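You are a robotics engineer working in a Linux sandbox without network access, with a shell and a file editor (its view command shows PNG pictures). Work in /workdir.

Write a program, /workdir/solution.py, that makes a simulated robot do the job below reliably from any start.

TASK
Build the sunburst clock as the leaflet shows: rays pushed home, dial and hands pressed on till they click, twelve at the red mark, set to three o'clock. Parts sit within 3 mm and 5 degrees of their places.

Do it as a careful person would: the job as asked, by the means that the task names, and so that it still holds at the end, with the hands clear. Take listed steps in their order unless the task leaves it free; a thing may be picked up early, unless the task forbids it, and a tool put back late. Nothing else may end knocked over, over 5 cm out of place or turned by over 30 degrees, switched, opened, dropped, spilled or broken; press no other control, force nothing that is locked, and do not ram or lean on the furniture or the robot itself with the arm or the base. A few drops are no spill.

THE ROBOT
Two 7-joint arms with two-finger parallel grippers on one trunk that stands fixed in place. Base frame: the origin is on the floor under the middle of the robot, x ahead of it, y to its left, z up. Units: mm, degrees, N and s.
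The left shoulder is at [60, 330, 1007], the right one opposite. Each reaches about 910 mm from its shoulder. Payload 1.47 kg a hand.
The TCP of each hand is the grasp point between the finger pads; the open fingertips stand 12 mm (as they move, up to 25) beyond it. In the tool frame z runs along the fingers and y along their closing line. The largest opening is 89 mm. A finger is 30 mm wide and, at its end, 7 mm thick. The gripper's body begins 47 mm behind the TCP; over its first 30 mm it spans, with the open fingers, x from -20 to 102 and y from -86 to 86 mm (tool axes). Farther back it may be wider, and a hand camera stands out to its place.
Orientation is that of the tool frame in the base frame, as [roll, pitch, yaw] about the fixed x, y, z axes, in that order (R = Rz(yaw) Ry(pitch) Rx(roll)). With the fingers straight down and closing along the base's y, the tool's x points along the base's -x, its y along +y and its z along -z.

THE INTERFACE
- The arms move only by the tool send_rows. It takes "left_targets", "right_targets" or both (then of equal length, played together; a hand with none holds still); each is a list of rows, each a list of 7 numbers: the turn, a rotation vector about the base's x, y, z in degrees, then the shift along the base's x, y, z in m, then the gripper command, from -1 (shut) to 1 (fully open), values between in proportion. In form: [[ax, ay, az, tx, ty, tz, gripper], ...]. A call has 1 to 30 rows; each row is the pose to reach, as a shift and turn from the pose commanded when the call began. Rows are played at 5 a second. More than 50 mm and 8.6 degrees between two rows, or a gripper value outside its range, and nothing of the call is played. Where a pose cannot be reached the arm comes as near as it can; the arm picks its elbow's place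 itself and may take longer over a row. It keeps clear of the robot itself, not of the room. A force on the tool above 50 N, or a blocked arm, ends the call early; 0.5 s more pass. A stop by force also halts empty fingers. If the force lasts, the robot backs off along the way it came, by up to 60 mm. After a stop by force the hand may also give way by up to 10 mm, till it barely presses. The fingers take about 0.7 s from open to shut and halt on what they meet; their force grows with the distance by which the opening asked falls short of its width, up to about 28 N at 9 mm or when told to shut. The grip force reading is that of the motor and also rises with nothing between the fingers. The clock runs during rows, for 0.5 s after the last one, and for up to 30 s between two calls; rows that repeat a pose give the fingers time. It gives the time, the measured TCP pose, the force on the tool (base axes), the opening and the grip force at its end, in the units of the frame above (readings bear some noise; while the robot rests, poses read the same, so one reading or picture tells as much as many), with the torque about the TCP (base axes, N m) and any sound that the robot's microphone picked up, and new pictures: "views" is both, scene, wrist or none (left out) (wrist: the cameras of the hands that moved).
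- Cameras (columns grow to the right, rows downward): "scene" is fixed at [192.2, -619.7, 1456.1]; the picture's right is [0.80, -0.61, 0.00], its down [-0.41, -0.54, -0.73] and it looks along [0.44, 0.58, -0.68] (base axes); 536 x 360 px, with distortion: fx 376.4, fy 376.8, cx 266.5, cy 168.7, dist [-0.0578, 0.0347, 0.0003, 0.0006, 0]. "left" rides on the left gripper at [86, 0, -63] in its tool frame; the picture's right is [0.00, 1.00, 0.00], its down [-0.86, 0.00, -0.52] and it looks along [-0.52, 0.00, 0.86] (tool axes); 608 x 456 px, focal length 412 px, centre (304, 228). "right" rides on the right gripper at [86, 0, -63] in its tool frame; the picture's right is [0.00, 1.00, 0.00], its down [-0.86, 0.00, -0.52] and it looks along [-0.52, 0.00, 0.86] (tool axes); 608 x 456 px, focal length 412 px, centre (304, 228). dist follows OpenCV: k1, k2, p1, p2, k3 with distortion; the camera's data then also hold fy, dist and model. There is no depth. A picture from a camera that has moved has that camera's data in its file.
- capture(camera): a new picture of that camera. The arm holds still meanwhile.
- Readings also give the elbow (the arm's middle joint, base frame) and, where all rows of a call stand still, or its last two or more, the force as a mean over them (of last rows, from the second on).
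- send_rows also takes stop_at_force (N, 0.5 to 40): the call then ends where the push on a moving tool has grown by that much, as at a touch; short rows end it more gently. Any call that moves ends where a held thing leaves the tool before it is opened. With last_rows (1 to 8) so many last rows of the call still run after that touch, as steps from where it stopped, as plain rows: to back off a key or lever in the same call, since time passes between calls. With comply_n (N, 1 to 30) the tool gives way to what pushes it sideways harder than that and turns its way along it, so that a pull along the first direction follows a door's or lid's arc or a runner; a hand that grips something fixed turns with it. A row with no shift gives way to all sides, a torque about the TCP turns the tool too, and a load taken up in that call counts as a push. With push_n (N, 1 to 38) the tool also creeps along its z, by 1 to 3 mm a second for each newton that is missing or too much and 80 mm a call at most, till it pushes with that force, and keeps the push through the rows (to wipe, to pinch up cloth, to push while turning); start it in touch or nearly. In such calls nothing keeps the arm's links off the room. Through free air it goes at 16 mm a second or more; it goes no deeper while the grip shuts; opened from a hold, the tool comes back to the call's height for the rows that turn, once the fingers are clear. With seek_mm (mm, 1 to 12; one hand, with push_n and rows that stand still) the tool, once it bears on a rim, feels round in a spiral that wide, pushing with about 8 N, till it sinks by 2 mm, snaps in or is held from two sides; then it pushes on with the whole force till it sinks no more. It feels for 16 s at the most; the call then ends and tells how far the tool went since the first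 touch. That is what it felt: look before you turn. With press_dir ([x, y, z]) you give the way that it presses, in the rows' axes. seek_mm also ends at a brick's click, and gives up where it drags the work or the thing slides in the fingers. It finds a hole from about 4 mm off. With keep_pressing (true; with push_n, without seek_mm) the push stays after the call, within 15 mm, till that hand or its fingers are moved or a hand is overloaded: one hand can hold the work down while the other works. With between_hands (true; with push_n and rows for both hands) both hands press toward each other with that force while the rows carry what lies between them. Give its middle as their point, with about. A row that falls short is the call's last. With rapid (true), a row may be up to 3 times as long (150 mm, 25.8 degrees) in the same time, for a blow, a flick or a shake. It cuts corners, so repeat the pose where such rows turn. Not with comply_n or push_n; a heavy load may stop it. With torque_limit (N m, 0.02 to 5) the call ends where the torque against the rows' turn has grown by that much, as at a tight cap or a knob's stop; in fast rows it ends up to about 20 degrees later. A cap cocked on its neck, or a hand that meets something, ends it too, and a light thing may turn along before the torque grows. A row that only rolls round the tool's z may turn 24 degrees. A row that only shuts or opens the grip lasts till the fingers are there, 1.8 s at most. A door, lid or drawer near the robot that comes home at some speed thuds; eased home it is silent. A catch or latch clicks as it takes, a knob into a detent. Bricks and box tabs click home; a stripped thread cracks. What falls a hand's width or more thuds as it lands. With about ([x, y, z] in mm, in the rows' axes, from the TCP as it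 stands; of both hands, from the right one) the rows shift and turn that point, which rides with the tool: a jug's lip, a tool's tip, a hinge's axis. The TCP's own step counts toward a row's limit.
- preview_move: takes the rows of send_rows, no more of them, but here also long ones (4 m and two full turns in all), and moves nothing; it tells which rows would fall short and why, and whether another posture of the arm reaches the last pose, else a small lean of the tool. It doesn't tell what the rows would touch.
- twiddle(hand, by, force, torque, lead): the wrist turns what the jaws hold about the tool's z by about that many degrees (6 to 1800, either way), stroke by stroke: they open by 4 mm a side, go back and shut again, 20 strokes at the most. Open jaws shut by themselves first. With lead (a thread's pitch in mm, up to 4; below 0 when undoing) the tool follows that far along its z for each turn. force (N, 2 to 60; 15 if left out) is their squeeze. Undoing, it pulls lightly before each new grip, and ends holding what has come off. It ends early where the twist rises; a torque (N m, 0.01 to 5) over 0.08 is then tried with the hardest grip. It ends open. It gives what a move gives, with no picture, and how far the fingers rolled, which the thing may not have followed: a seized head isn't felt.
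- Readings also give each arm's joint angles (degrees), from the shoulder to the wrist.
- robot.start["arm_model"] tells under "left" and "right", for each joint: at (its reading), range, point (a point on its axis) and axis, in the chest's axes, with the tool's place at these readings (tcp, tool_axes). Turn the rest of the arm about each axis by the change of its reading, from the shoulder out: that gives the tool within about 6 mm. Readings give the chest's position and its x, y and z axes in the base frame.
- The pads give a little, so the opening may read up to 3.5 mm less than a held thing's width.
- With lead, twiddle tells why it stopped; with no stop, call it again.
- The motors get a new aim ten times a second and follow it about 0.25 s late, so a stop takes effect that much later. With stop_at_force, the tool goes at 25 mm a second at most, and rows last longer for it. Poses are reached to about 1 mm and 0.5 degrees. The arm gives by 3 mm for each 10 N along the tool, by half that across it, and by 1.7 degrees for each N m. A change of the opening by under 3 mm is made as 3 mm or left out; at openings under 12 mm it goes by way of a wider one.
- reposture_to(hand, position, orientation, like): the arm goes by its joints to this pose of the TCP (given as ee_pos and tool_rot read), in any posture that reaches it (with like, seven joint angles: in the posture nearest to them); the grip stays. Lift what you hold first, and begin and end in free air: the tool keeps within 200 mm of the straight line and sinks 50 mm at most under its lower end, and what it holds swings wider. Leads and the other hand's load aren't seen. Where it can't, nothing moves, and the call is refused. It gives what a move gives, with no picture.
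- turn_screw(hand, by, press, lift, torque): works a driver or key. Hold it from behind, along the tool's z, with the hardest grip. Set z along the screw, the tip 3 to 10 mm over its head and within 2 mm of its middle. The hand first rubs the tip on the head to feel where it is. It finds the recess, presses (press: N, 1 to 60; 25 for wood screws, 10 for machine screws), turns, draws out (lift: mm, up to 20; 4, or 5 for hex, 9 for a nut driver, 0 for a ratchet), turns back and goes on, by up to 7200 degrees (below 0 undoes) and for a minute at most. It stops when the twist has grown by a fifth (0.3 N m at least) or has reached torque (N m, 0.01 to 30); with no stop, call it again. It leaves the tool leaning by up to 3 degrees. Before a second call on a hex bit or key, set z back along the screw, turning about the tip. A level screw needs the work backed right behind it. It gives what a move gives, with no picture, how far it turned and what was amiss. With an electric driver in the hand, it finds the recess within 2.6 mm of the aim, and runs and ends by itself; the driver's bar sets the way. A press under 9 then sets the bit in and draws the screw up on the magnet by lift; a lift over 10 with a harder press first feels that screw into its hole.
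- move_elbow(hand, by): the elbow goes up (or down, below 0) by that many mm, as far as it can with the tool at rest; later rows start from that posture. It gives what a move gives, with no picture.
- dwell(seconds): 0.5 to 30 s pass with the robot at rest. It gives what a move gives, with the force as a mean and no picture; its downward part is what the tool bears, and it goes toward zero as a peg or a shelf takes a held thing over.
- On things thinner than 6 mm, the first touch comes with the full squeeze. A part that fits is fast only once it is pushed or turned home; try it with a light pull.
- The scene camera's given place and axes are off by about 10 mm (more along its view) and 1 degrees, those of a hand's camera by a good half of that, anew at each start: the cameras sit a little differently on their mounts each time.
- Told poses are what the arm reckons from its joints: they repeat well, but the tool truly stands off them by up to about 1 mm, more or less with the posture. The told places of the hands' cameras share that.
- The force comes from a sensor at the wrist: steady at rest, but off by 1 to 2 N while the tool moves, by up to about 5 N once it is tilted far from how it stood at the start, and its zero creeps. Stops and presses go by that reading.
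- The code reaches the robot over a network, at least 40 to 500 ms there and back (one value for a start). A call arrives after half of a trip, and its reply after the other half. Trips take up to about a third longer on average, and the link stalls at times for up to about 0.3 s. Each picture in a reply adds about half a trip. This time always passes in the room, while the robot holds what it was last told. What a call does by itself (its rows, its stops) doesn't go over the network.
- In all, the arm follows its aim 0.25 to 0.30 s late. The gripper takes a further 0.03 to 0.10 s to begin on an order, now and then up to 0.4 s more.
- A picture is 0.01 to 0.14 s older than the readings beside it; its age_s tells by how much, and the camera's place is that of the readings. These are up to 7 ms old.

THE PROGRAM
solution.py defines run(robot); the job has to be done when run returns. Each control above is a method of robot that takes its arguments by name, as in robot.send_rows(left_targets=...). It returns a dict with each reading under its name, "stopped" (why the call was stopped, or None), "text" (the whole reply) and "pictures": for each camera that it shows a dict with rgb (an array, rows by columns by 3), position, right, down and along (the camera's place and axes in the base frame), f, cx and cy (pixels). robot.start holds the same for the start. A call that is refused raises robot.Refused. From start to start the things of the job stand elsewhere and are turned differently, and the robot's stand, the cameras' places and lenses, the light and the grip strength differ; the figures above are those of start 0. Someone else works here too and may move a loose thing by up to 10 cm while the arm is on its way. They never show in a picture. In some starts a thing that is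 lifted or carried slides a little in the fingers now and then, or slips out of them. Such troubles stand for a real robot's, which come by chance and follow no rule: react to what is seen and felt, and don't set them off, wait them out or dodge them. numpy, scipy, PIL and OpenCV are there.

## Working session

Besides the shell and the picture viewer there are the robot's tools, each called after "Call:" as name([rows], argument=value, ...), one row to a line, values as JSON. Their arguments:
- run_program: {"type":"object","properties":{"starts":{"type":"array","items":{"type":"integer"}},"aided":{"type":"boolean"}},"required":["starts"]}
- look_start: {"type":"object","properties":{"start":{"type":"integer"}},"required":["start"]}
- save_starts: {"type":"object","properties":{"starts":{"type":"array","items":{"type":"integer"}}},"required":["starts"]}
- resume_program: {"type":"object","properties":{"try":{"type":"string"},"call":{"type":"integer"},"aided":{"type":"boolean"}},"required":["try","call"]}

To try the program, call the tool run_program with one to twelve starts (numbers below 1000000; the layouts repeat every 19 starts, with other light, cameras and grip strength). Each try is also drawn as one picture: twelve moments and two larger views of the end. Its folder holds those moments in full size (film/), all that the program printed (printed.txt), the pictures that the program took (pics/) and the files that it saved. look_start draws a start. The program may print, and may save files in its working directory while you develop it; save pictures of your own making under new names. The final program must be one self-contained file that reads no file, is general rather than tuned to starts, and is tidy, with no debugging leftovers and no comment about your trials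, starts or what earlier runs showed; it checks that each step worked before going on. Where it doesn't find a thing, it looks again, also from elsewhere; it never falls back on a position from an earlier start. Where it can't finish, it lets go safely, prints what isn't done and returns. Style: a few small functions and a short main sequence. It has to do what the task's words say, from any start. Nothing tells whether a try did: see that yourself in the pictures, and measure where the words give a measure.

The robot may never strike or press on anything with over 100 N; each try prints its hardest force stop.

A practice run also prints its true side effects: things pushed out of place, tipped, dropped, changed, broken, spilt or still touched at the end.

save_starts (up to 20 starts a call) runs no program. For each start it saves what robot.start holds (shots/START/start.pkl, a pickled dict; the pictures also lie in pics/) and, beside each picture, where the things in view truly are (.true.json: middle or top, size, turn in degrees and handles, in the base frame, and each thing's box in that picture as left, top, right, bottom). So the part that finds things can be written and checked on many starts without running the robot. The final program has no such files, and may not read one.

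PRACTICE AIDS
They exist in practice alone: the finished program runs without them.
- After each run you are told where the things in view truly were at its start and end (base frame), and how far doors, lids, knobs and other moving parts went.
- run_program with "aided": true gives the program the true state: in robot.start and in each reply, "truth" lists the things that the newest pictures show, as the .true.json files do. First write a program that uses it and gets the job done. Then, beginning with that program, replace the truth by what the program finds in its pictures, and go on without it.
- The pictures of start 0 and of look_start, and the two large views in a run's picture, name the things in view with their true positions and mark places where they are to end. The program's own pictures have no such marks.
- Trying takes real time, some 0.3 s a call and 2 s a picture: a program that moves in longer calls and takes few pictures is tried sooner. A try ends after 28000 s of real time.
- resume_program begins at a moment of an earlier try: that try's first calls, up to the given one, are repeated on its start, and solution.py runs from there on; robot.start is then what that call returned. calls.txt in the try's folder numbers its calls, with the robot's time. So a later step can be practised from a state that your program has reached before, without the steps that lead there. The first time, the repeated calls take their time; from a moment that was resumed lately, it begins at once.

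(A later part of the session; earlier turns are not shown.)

View /workdir/w/m0.png

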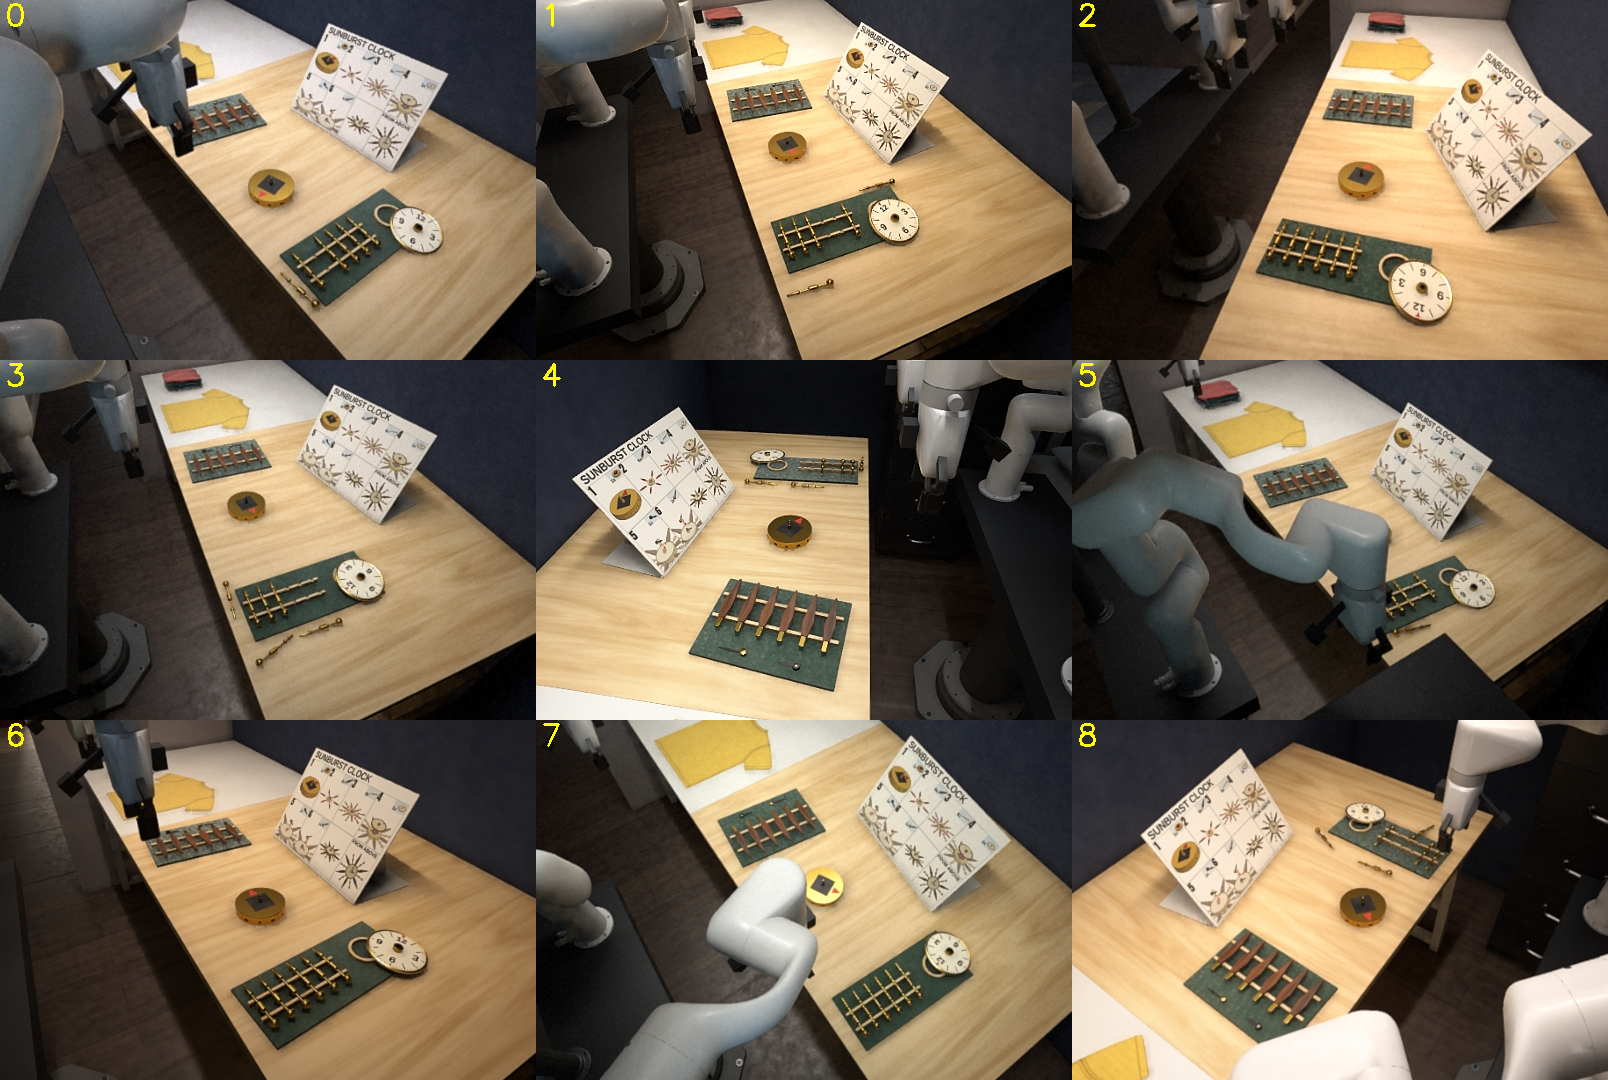

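```bash
cd /workdir; cat > w/lib.py <<'E'
import numpy as np, cv2, pickle
from scipy.spatial.transform import Rotation as Rot
CAM_POS=np.array([86.,0,-63]); 
CAM_AX=np.array([[0,1,0],[-0.8566,0,-0.5161],[-0.5161,0,0.8566]])
def rpy(r): return Rot.from_euler('xyz',r,degrees=True).as_matrix()
def rotv(v): return Rot.from_rotvec(v,degrees=True).as_matrix()
def Rz(a): return rotv([0,0,a])
DOWN=np.diag([-1.,1,-1])
def unit(v): v=np.asarray(v,float); return v/np.linalg.norm(v)
class Bot:
    def __init__(s,robot):
        s.r=robot; s.last=robot.start; s.grip={'left':1.,'right':1.}; s.n=0
    def pose(s,h): return np.array(s.last[h+'_ee_pos']),rpy(s.last[h+'_tool_rot'])
    def call(s,name,**k):
        s.last=getattr(s.r,name)(**k); return s.last
    def move(s,h,p,R=None,grip=None,step=40,astep=8,hold=0,**k):
        p0,R0=s.pose(h)
        if R is None: R=R0
        if grip is not None: s.grip[h]=grip
        d=np.asarray(p,float)-p0; w=Rot.from_matrix(R@R0.T).as_rotvec(degrees=True)
        n=int(max(1,np.ceil(np.linalg.norm(d)/step),np.ceil(np.linalg.norm(w)/astep)))
        if n+hold>30:
            s.move(h,p0+d/2,rotv(w/2)@R0,step=step,astep=astep); return s.move(h,p,R,step=step,astep=astep,hold=hold,**k)
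        rows=[[*(w*t),*(d*t/1000),s.grip[h]] for t in list(np.arange(1,n+1)/n)+[1]*hold]
        r=s.call('send_rows',**{h+'_targets':[list(map(float,x)) for x in rows]},**k)
        p1,R1=s.pose(h)
        e=np.linalg.norm(p1-p); ea=Rot.from_matrix(R@R1.T).magnitude()*57.3
        if r['stopped'] or e>2 or ea>1: print('move',h,np.round(p,1),'err',np.round(p1-p,1),round(ea,1),r['stopped'],r[h+'_joint angles'])
        return r
    def snap(s,h,name=None):
        r=s.r.capture(camera=h); pic=r['pictures'][h]
        if name: pickle.dump((pic,s.last.get(h+'_ee_pos'),s.last.get(h+'_tool_rot'),r.get('truth')),open(name+'.pkl','wb')); cv2.imwrite(name+'.png',pic['rgb'][:,:,::-1])
        return pic
    def look(s,h,target,dist,yaw=0,elev=59,name=None):
        """camera looks at target from dist, heading yaw, elev deg below level"""
        R=Rz(yaw)@rotv([0,elev-58.93,0])@DOWN
        along=R@CAM_AX[2]
        p=np.asarray(target,float)-along*dist-R@CAM_POS
        s.move(h,p,R)
        return s.snap(h,name)
E
cat > solution.py <<'E'
import sys,os
def run(robot):
    print(os.getcwd(), os.listdir('.'), os.path.exists('/workdir/w/lib.py'))
    print([a for a in dir(robot) if not a.startswith('_')])
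    sys.path.insert(0,'/workdir/w')
    from lib import Bot,np
    b=Bot(robot)
    print(robot.start['truth'])
    b.look('right',[950,-50,880],450,0,35,'leaf0')
    print(b.last['text'])
    r=robot.capture(camera='scene'); print(r.keys(), r['text'])
E
```

```text
(no output)
```

Call:
run_program(starts=[0], aided=true)

```text
start 0: the program ran to its end; ended at 4 s after 3 calls; force stops 0; side effects: none; picture: runs/003_start0/film.png
truly, at the start (base frame, mm): clock drum middle [633.0, -76.0, 756.0], turned 108.0 degrees; walnut ray middle [556.0, 291.0, 752.0], turned -100.0 degrees; brass rod middle [540.0, -324.0, 750.0], turned -90.0 degrees; walnut ray middle [601.0, 283.0, 752.0], turned -100.0 degrees; brass rod middle [500.0, -346.0, 737.0], turned -85.0 degrees; walnut ray middle [646.0, 275.0, 752.0], turned -100.0 degrees; brass rod middle [610.0, -324.0, 750.0], turned -90.0 degrees; walnut ray middle [692.0, 267.0, 752.0], turned -100.0 degrees; brass rod middle [645.0, -324.0, 750.0], turned -90.0 degrees; walnut ray middle [737.0, 260.0, 752.0], turned -100.0 degrees; brass rod middle [680.0, -324.0, 750.0], turned -90.0 degrees; walnut ray middle [782.0, 252.0, 752.0], turned -100.0 degrees; brass rod middle [715.0, -324.0, 750.0], turned -90.0 degrees; clock dial middle [830.0, -400.0, 748.0], turned -66.0 degrees; short hour hand middle [633.0, 383.0, 742.0], turned -10.0 degrees; long minute hand middle [750.0, 363.0, 743.0], turned -100.0 degrees
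truly, at the end (base frame, mm): clock drum middle [633.0, -76.0, 756.0], turned 108.0 degrees; walnut ray middle [556.0, 291.0, 752.0], turned -100.0 degrees; brass rod middle [540.0, -324.0, 750.0], turned -90.0 degrees; walnut ray middle [601.0, 283.0, 752.0], turned -100.0 degrees; brass rod middle [500.0, -346.0, 737.0], turned -85.0 degrees; walnut ray middle [646.0, 275.0, 752.0], turned -100.0 degrees; brass rod middle [610.0, -324.0, 750.0], turned -90.0 degrees; walnut ray middle [692.0, 267.0, 752.0], turned -100.0 degrees; brass rod middle [645.0, -324.0, 750.0], turned -90.0 degrees; walnut ray middle [737.0, 260.0, 752.0], turned -100.0 degrees; brass rod middle [680.0, -324.0, 750.0], turned -90.0 degrees; walnut ray middle [782.0, 252.0, 752.0], turned -100.0 degrees; brass rod middle [715.0, -324.0, 750.0], turned -90.0 degrees; clock dial middle [830.0, -400.0, 748.0], turned -66.0 degrees; short hour hand middle [633.0, 383.0, 742.0], turned -10.0 degrees; long minute hand middle [750.0, 363.0, 743.0], turned -100.0 degrees
46.0, 737.0], 'size': [112.0, 18.0, 18.0], 'yaw': -85.0, 'tilt': 3, 'foot_top_z': [725.0, 748.0]}, {'name': 'walnut ray', 'centre': [646.0, 275.0, 752.0], 'size': [136.0, 24.0, 9.0], 'yaw': -100.0, 'tilt': 0, 'foot_top_z': [748.0, 757.0]}, {'name': 'brass rod', 'centre': [610.0, -324.0, 750.0], 'size': [112.0, 18.0, 18.0], 'yaw': -90.0, 'tilt': 0, 'foot_top_z': [741.0, 759.0]}, {'name': 'walnut ray', 'centre': [692.0, 267.0, 752.0], 'size': [136.0, 24.0, 9.0], 'yaw': -100.0, 'tilt': 0, 'foot_top_z': [748.0, 757.0]}, {'name': 'brass rod', 'centre': [645.0, -324.0, 750.0], 'size': [112.0, 18.0, 18.0], 'yaw': -90.0, 'tilt': 0, 'foot_top_z': [741.0, 759.0]}, {'name': 'walnut ray', 'centre': [737.0, 260.0, 752.0], 'size': [136.0, 24.0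, 9.0], 'yaw': -100.0, 'tilt': 0, 'foot_top_z': [748.0, 757.0]}, {'name': 'brass rod', 'centre': [680.0, -324.0, 750.0], 'size': [112.0, 18.0, 18.0], 'yaw': -90.0, 'tilt': 0, 'foot_top_z': [741.0, 759.0]}, {'name': 'walnut ray', 'centre': [782.0, 252.0, 752.0], 'size': [136.0, 24.0, 9.0], 'yaw': -100.0, 'tilt': 0, 'foot_top_z': [748.0, 757.0]}, {'name': 'brass rod', 'centre': [715.0, -324.0, 750.0], 'size': [112.0, 18.0, 18.0], 'yaw': -90.0, 'tilt': 0, 'foot_top_z': [741.0, 759.0]}, {'name': 'clock dial', 'centre': [830.0, -400.0, 748.0], 'size': [132.0, 132.0, 14.0], 'yaw': -66.0, 'tilt': 10, 'foot_top_z': [727.0, 769.0]}, {'name': 'short hour hand', 'centre': [633.0, 383.0, 742.0], 'size': [47.0, 16.0, 8.0], 'yaw': -10.0, 'tilt': 0, 'foot_top_z': [738.0, 746.0]}, {'name': 'long minute hand', 'centre': [750.0, 363.0, 743.0], 'size': [14.0, 63.0, 10.0], 'yaw': -100.0, 'tilt': 0, 'foot_top_z': [738.0, 748.0]}]
clock: 2.9
left_ee_pos: [423.5, 186.8, 1032.6]
left_tool_rot: [180.0, 0.0, 180.0]
left_wrist_force: [0.2, 0.1, 0.0]
left_wrist_torque: [-0.02, 0.03, 0.0]
left_finger_gap: 88.8
left_finger_force: 0.1
left_joint angles: [38.9, -17.7, -15.1, 123.5, -4.8, 73.6, -154.2]
left_elbow: [37.0, 366.0, 1302.2]
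right_ee_pos: [685.4, -49.3, 1115.7]
right_tool_rot: [-179.9, 23.5, 179.9]
right_wrist_force: [-0.2, -0.2, 0.6]
right_wrist_torque: [0.04, -0.05, 0.0]
right_finger_gap: 88.8
right_finger_force: 0.1
right_joint angles: [46.8, 30.3, -30.5, 62.9, 6.3, 68.3, -158.3]
right_elbow: [208.1, -212.0, 1237.0]
right joints allow a turn about the tool's z of: [350.0, -20.0]
chest position: [-0.0, 0.2, 1006.9]
chest axes: [[1.0, 0.0, 0.0001], [0.0, 1.0, 0.0], [-0.0001, 0.0, 1.0]]
dict_keys(['stopped', 'text', 'taken', 'truth', 'pictures']) taken
```

```bash
cd /workdir; ls -R runs/003_start0; head -c 600 runs/003_start0/printed.txt; echo; cat runs/003_start0/calls.txt
```

```text
runs/003_start0:
calls.txt
film
film.png
leaf0.pkl
leaf0.png
pics
printed.txt
solution.py

runs/003_start0/film:
00_0s.png
01_0s.png
02_0s.png
03_3s.png
04_3s.png
05_3s.png
06_3s.png
07_3s.png
08_3s.png
09_4s.png
10_4s.png
11_4s.png

runs/003_start0/pics:
000_left.json
000_left.png
000_right.json
000_right.png
000_scene.json
000_scene.png
002_right.json
002_right.png
003_scene.json
003_scene.png
/workdir/runs/003_start0 ['.link', 'solution.py', 'printed.txt', 'pics'] True
['Refused', 'start']
[{'name': 'clock drum', 'centre': [633.0, -76.0, 756.0], 'size': [124.0, 124.0, 52.0], 'yaw': 108.0, 'tilt': 0, 'foot_top_z': [730.0, 783.0]}, {'name': 'walnut ray', 'centre': [556.0, 291.0, 752.0], 'size': [136.0, 24.0, 9.0], 'yaw': -100.0, 'tilt': 0, 'foot_top_z': [748.0, 757.0]}, {'name': 'brass rod', 'centre': [540.0, -324.0, 750.0], 'size': [112.0, 18.0, 18.0], 'yaw': -90.0, 'tilt': 0, 'foot_top_z': [741.0, 759.0]}, {'name': 'walnut ray', 'centre': [601.0, 283.0, 752.0], 'size': [136.0, 24.0
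1 2.9 s send_rows
2 3.1 s capture
3 3.4 s capture
```

View /workdir/runs/003_start0/leaf0.png

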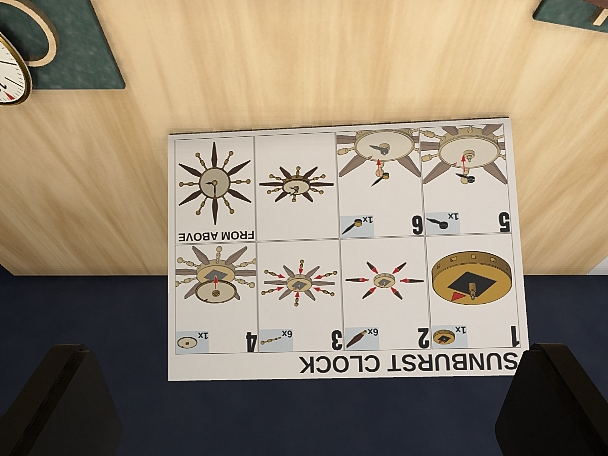

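View /workdir/runs/003_start0/film.png

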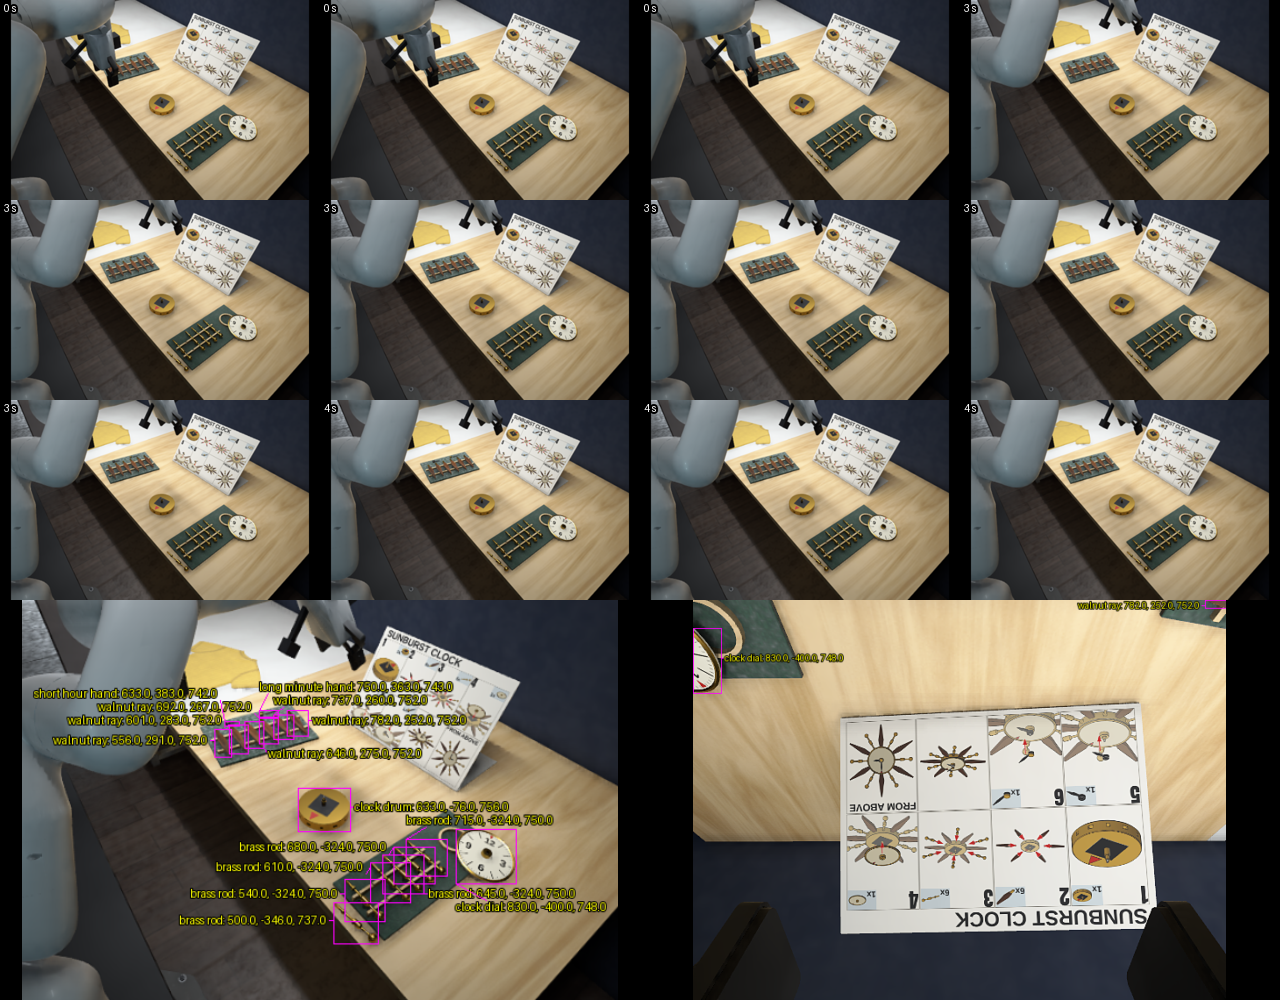

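```bash
cd /workdir; cat >> w/lib.py <<'E'
def ray(pic,u,v):
    d=np.array(pic['along'])+np.array(pic['right'])*(u-pic['cx'])/pic['f']+np.array(pic['down'])*(v-pic['cy'])/pic['f']
    return np.array(pic['position'],float),d
def on_z(pic,u,v,z):
    o,d=ray(pic,u,v); return o+d*(z-o[2])/d[2]
def proj(pic,P):
    d=np.asarray(P,float)-pic['position']; z=d@pic['along']
    return np.stack([pic['cx']+pic['f']*(d@pic['right'])/z,pic['cy']+pic['f']*(d@pic['down'])/z],-1)
def load(f): return pickle.load(open(f,'rb'))[0]
E
python3 -c "
import sys;sys.path.insert(0,'w')
from lib import *
p=load('runs/003_start0/leaf0.pkl')
print(on_z(p,168,133,730),on_z(p,510,118,730))
s=pickle.load(open('shots/0/start.pkl','rb'))['pictures']['scene']
for (a,b) in (((168,380),(448,70)),((530,372),(328,24))):
    o1,d1=ray(p,*a);o2,d2=ray(s,*b)
    t=np.linalg.lstsq(np.c_[d1,-d2],o2-o1,rcond=None)[0]; print(o1+d1*t[0],o2+d2*t[1])
"
```

```text
[ 946.71764368 -228.35305175  730.        ] [922.77980077 205.86584599 730.        ]
[1076.47227635 -210.43134031 1006.8964006 ] [1072.21385105 -214.13254649  995.5013138 ]
[1048.13308488  199.50985482 1005.73064175] [1049.09661676  188.19675371  987.97024444]
```

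```bash
cd /workdir; cat > solution.py <<'E'
import sys,os
def run(robot):
    sys.path.insert(0,'/workdir/w')
    from lib import Bot,np
    b=Bot(robot)
    b.move('left',[400,400,1050])
    b.look('right',[950,-50,880],450,0,35)
    BL=np.array([923,200,732.]);BR=np.array([946,-220,732.]);up=np.array([126,6,268.])
    for i,(u,v) in enumerate([(.13,.66),(.38,.66),(.62,.66),(.87,.66),(.87,.22),(.62,.22),(.38,.22),(.13,.22)]):
        t=BL+(BR-BL)*u+up*v
        b.look('right',t,185,3,30,'leaf%d'%i)
    b.move('right',[650,-100,1000])
    b.look('right',[633,-76,760],200,0,59,'drum0')
    b.look('right',[633,-76,760],200,0,89,'drum1')
    b.look('right',[590,-76,745],150,0,35,'drum2')
    b.look('right',[633,-76,770],150,0,45,'drum3')
    b.move('right',[600,-100,900])
    b.look('right',[560,-324,750],170,0,59,'rod0')
    b.look('right',[530,-334,750],200,0,89,'rod1')
    b.look('right',[500,-346,740],150,0,35,'rod2')
    b.move('right',[600,-324,900])
    b.look('right',[815,-380,750],200,0,59,'dial0')
    b.look('right',[815,-380,750],230,0,89,'dial1')
    b.look('right',[830,-400,750],170,0,35,'dial2')
    b.look('left',[580,291,750],170,0,59,'ray0')
    b.look('left',[580,291,750],200,0,89,'ray1')
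    b.look('left',[556,291,750],150,0,35,'ray2')
    b.move('left',[600,324,900])
    b.look('left',[640,383,742],150,0,59,'hand0')
    b.look('left',[690,375,742],170,0,89,'hand1')
    b.look('left',[750,363,742],150,0,45,'hand2')
E
```

```text
(no output)
```

Call:
run_program(starts=[0], aided=true)

```text
start 0: the program ran to its end; ended at 63 s after 55 calls; force stops 0; side effects: none; picture: runs/004_start0/film.png
truly, at the start (base frame, mm): clock drum middle [633.0, -76.0, 756.0], turned 108.0 degrees; walnut ray middle [556.0, 291.0, 752.0], turned -100.0 degrees; brass rod middle [540.0, -324.0, 750.0], turned -90.0 degrees; walnut ray middle [601.0, 283.0, 752.0], turned -100.0 degrees; brass rod middle [500.0, -346.0, 737.0], turned -85.0 degrees; walnut ray middle [646.0, 275.0, 752.0], turned -100.0 degrees; brass rod middle [610.0, -324.0, 750.0], turned -90.0 degrees; walnut ray middle [692.0, 267.0, 752.0], turned -100.0 degrees; brass rod middle [645.0, -324.0, 750.0], turned -90.0 degrees; walnut ray middle [737.0, 260.0, 752.0], turned -100.0 degrees; brass rod middle [680.0, -324.0, 750.0], turned -90.0 degrees; walnut ray middle [782.0, 252.0, 752.0], turned -100.0 degrees; brass rod middle [715.0, -324.0, 750.0], turned -90.0 degrees; clock dial middle [830.0, -400.0, 748.0], turned -66.0 degrees; short hour hand middle [633.0, 383.0, 742.0], turned -10.0 degrees; long minute hand middle [750.0, 363.0, 743.0], turned -100.0 degrees
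truly, at the end (base frame, mm): clock drum middle [633.0, -76.0, 756.0], turned 108.0 degrees; walnut ray middle [556.0, 291.0, 752.0], turned -100.0 degrees; brass rod middle [540.0, -324.0, 750.0], turned -90.0 degrees; walnut ray middle [601.0, 283.0, 752.0], turned -100.0 degrees; brass rod middle [500.0, -346.0, 737.0], turned -85.0 degrees; walnut ray middle [646.0, 275.0, 752.0], turned -100.0 degrees; brass rod middle [610.0, -324.0, 750.0], turned -90.0 degrees; walnut ray middle [692.0, 267.0, 752.0], turned -100.0 degrees; brass rod middle [645.0, -324.0, 750.0], turned -90.0 degrees; walnut ray middle [737.0, 260.0, 752.0], turned -100.0 degrees; brass rod middle [680.0, -324.0, 750.0], turned -90.0 degrees; walnut ray middle [782.0, 252.0, 752.0], turned -100.0 degrees; clock dial middle [830.0, -400.0, 748.0], turned -66.0 degrees; short hour hand middle [633.0, 383.0, 742.0], turned -10.0 degrees; long minute hand middle [750.0, 363.0, 743.0], turned -100.0 degrees; ray rest middle [674.0, 297.0, 739.0], turned -100.0 degrees
move right [954.7 146.5 987.9] err [-217.1 -157.5  101.1] 4.8 None [35.4, 53.5, -26.3, 27.0, 11.6, 78.8, -157.1]
move right [960.5  41.5 987.9] err [-220.9  -51.7   99.1] 4.6 None [33.8, 54.0, -20.8, 25.7, 7.0, 78.8, -155.9]
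move right [966.  -59.3 987.9] err [-223.3   48.    96. ] 4.5 None [33.0, 55.4, -20.5, 23.6, 7.0, 79.3, -156.0]
move right [ 971.8 -164.3  987.9] err [-221.6  144.8   91.8] 4.2 None [31.8, 56.0, -19.9, 23.2, 7.2, 78.6, -157.2]
move right [ 916.3 -166.9  869.9] err [-84.6  73.5 104. ] 2.1 None [21.5, 67.0, -12.5, 21.9, 4.2, 65.4, -163.6]
move right [910.6 -61.9 869.9] err [-78.2 -31.4 100.4] 2.1 None [21.6, 66.4, -12.4, 23.6, 4.0, 64.3, -163.5]
move right [905.1  38.9 869.9] err [ -72.4 -131.1   99.5] 2.0 None [21.7, 66.5, -12.3, 23.5, 3.9, 64.2, -163.5]
move right [899.3 143.9 869.9] err [ -67.3 -232.7   97.7] 1.9 None [21.9, 66.0, -11.6, 24.7, 3.1, 63.4, -163.1]
move right [672.4 -76.  862.4] err [-23.8   0.2   1.8] 12.6 None [22.1, 64.6, -4.3, 32.4, 10.0, 99.5, -160.2]
move right [ 797.9 -380.   858.3] err [-15.4   4.6   2.4] 2.2 None [-13.7, 70.2, 39.3, 30.3, -36.9, 83.6, -175.3]
move right [ 853.8 -380.   882.4] err [-70.8   3.8 -20.7] 32.0 None [-11.7, 73.8, 43.5, 22.9, -41.4, 87.3, -176.1]
move left [729.9 375.  814.4] err [-33.3   3.9  -3.4] 11.5 None [166.8, -76.9, -132.6, 24.7, -44.2, 104.5, -174.8]
```

```bash
cd /workdir; cat > w/sheet.py <<'E'
import sys,cv2,numpy as np
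# usage: sheet.py out cols scale rot180 files...
out,cols,sc,rot=sys.argv[1],int(sys.argv[2]),float(sys.argv[3]),int(sys.argv[4])
ims=[]
for f in sys.argv[5:]:
    im=cv2.imread(f)
    if rot: im=im[::-1,::-1].copy()
    im=cv2.resize(im,None,fx=sc,fy=sc,interpolation=cv2.INTER_CUBIC if sc>1 else cv2.INTER_AREA)
    if ims: im=cv2.resize(im,ims[0].shape[1::-1])
    cv2.putText(im,f.split('/')[-1][:-4],(5,18),0,.6,(0,255,255),2); ims.append(im)
while len(ims)%cols: ims.append(np.zeros_like(ims[0]))
cv2.imwrite(out,np.vstack([np.hstack(ims[i:i+cols]) for i in range(0,len(ims),cols)]))
E
R=runs/004_start0; python3 w/sheet.py w/a.png 1 2.5 1 $R/leaf5.png;  python3 w/sheet.py w/b.png 2 1.4 1 $R/drum?.png
```

```text
(no output)
```

View /workdir/w/a.png

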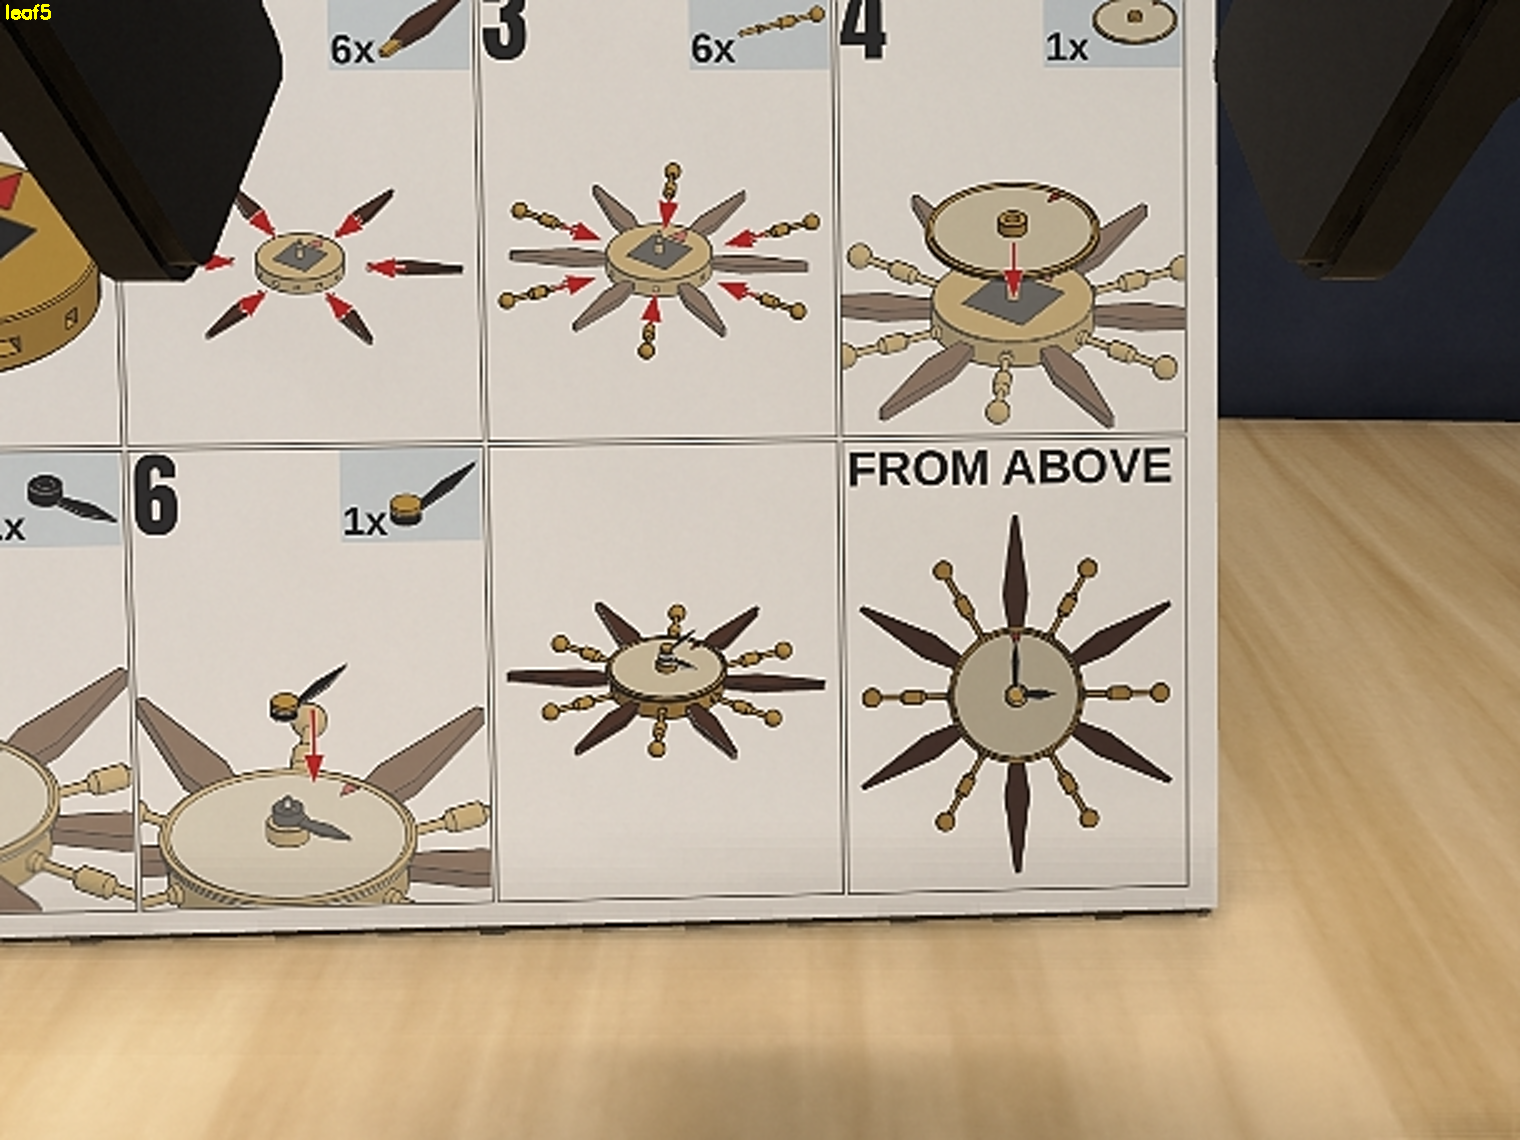

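View /workdir/w/b.png

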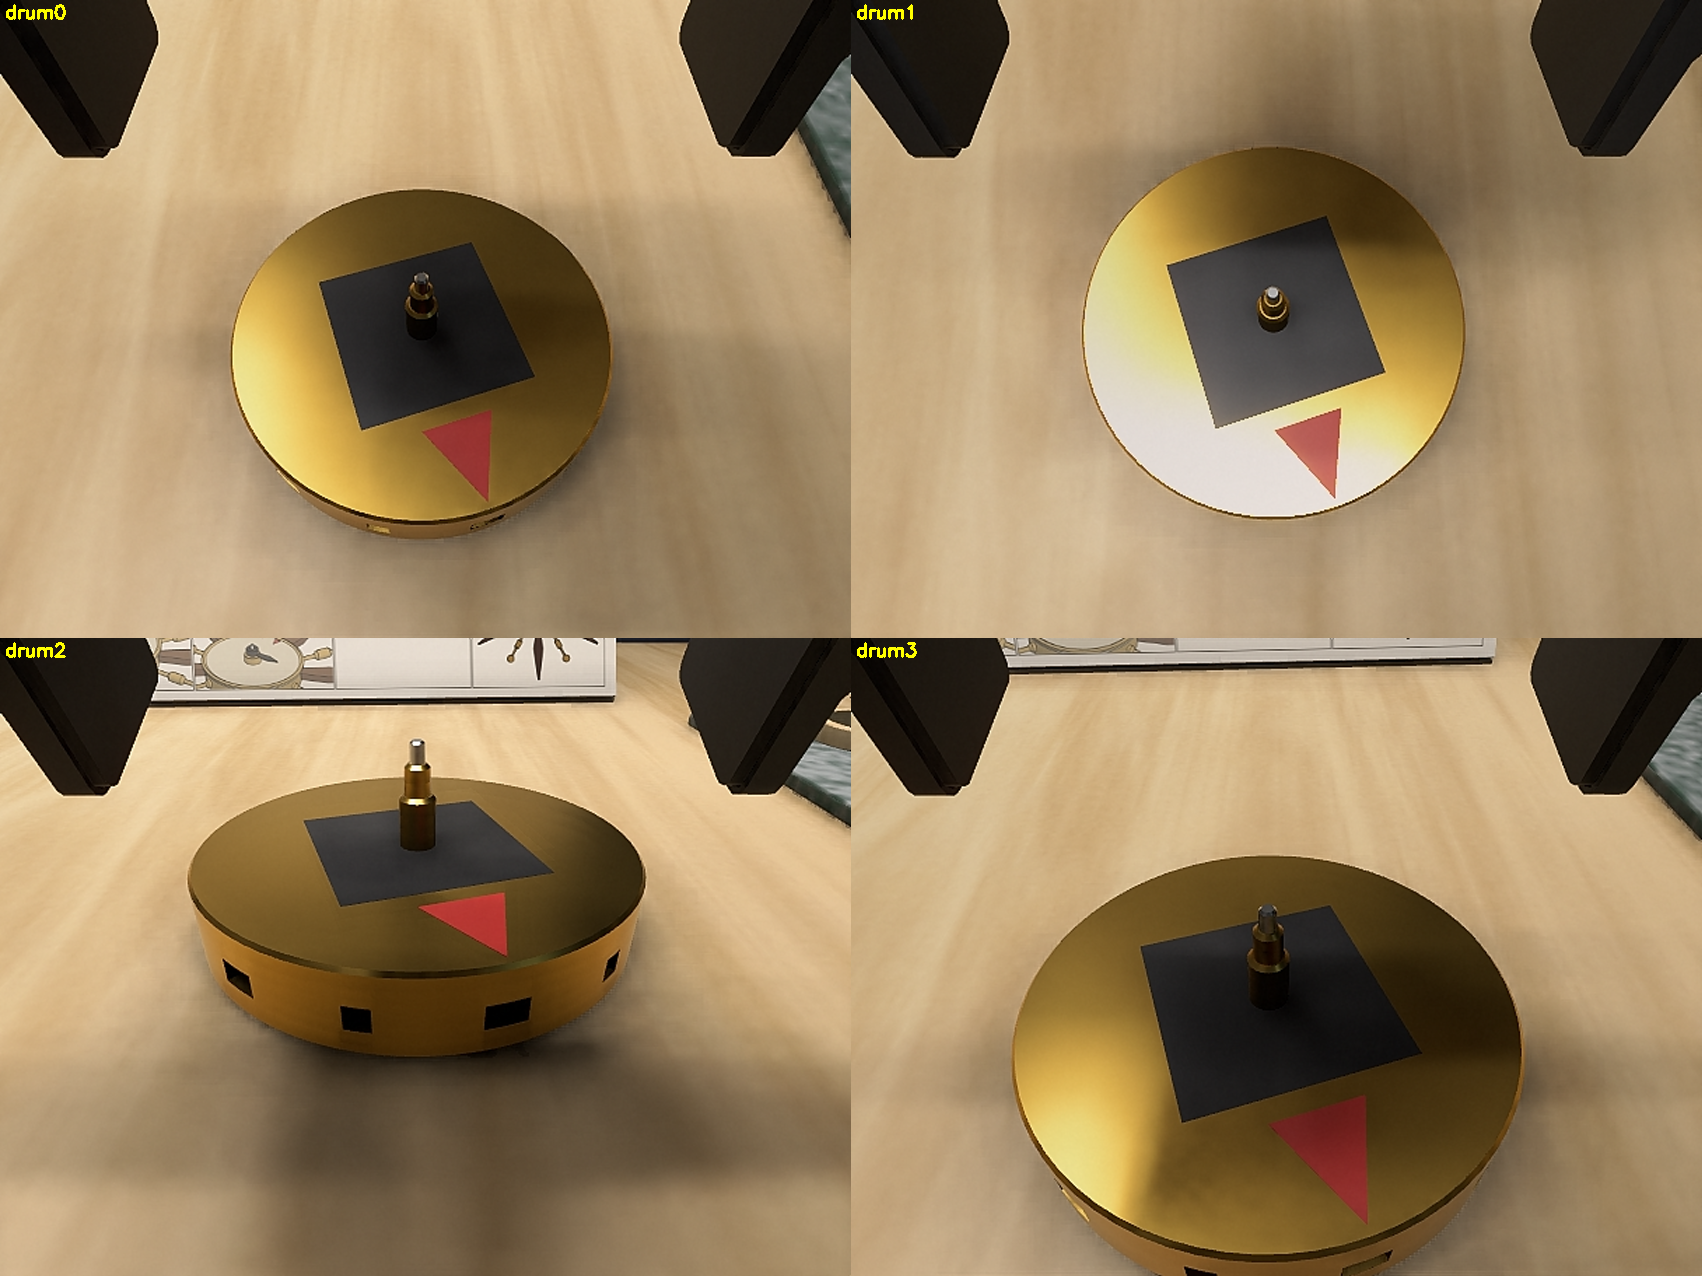

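```bash
cd /workdir; R=runs/004_start0; python3 w/sheet.py w/a.png 2 1.3 1 $R/rod?.png $R/dial?.png;  python3 w/sheet.py w/b.png 2 1.3 1 $R/ray?.png $R/hand?.png
```

```text
(no output)
```

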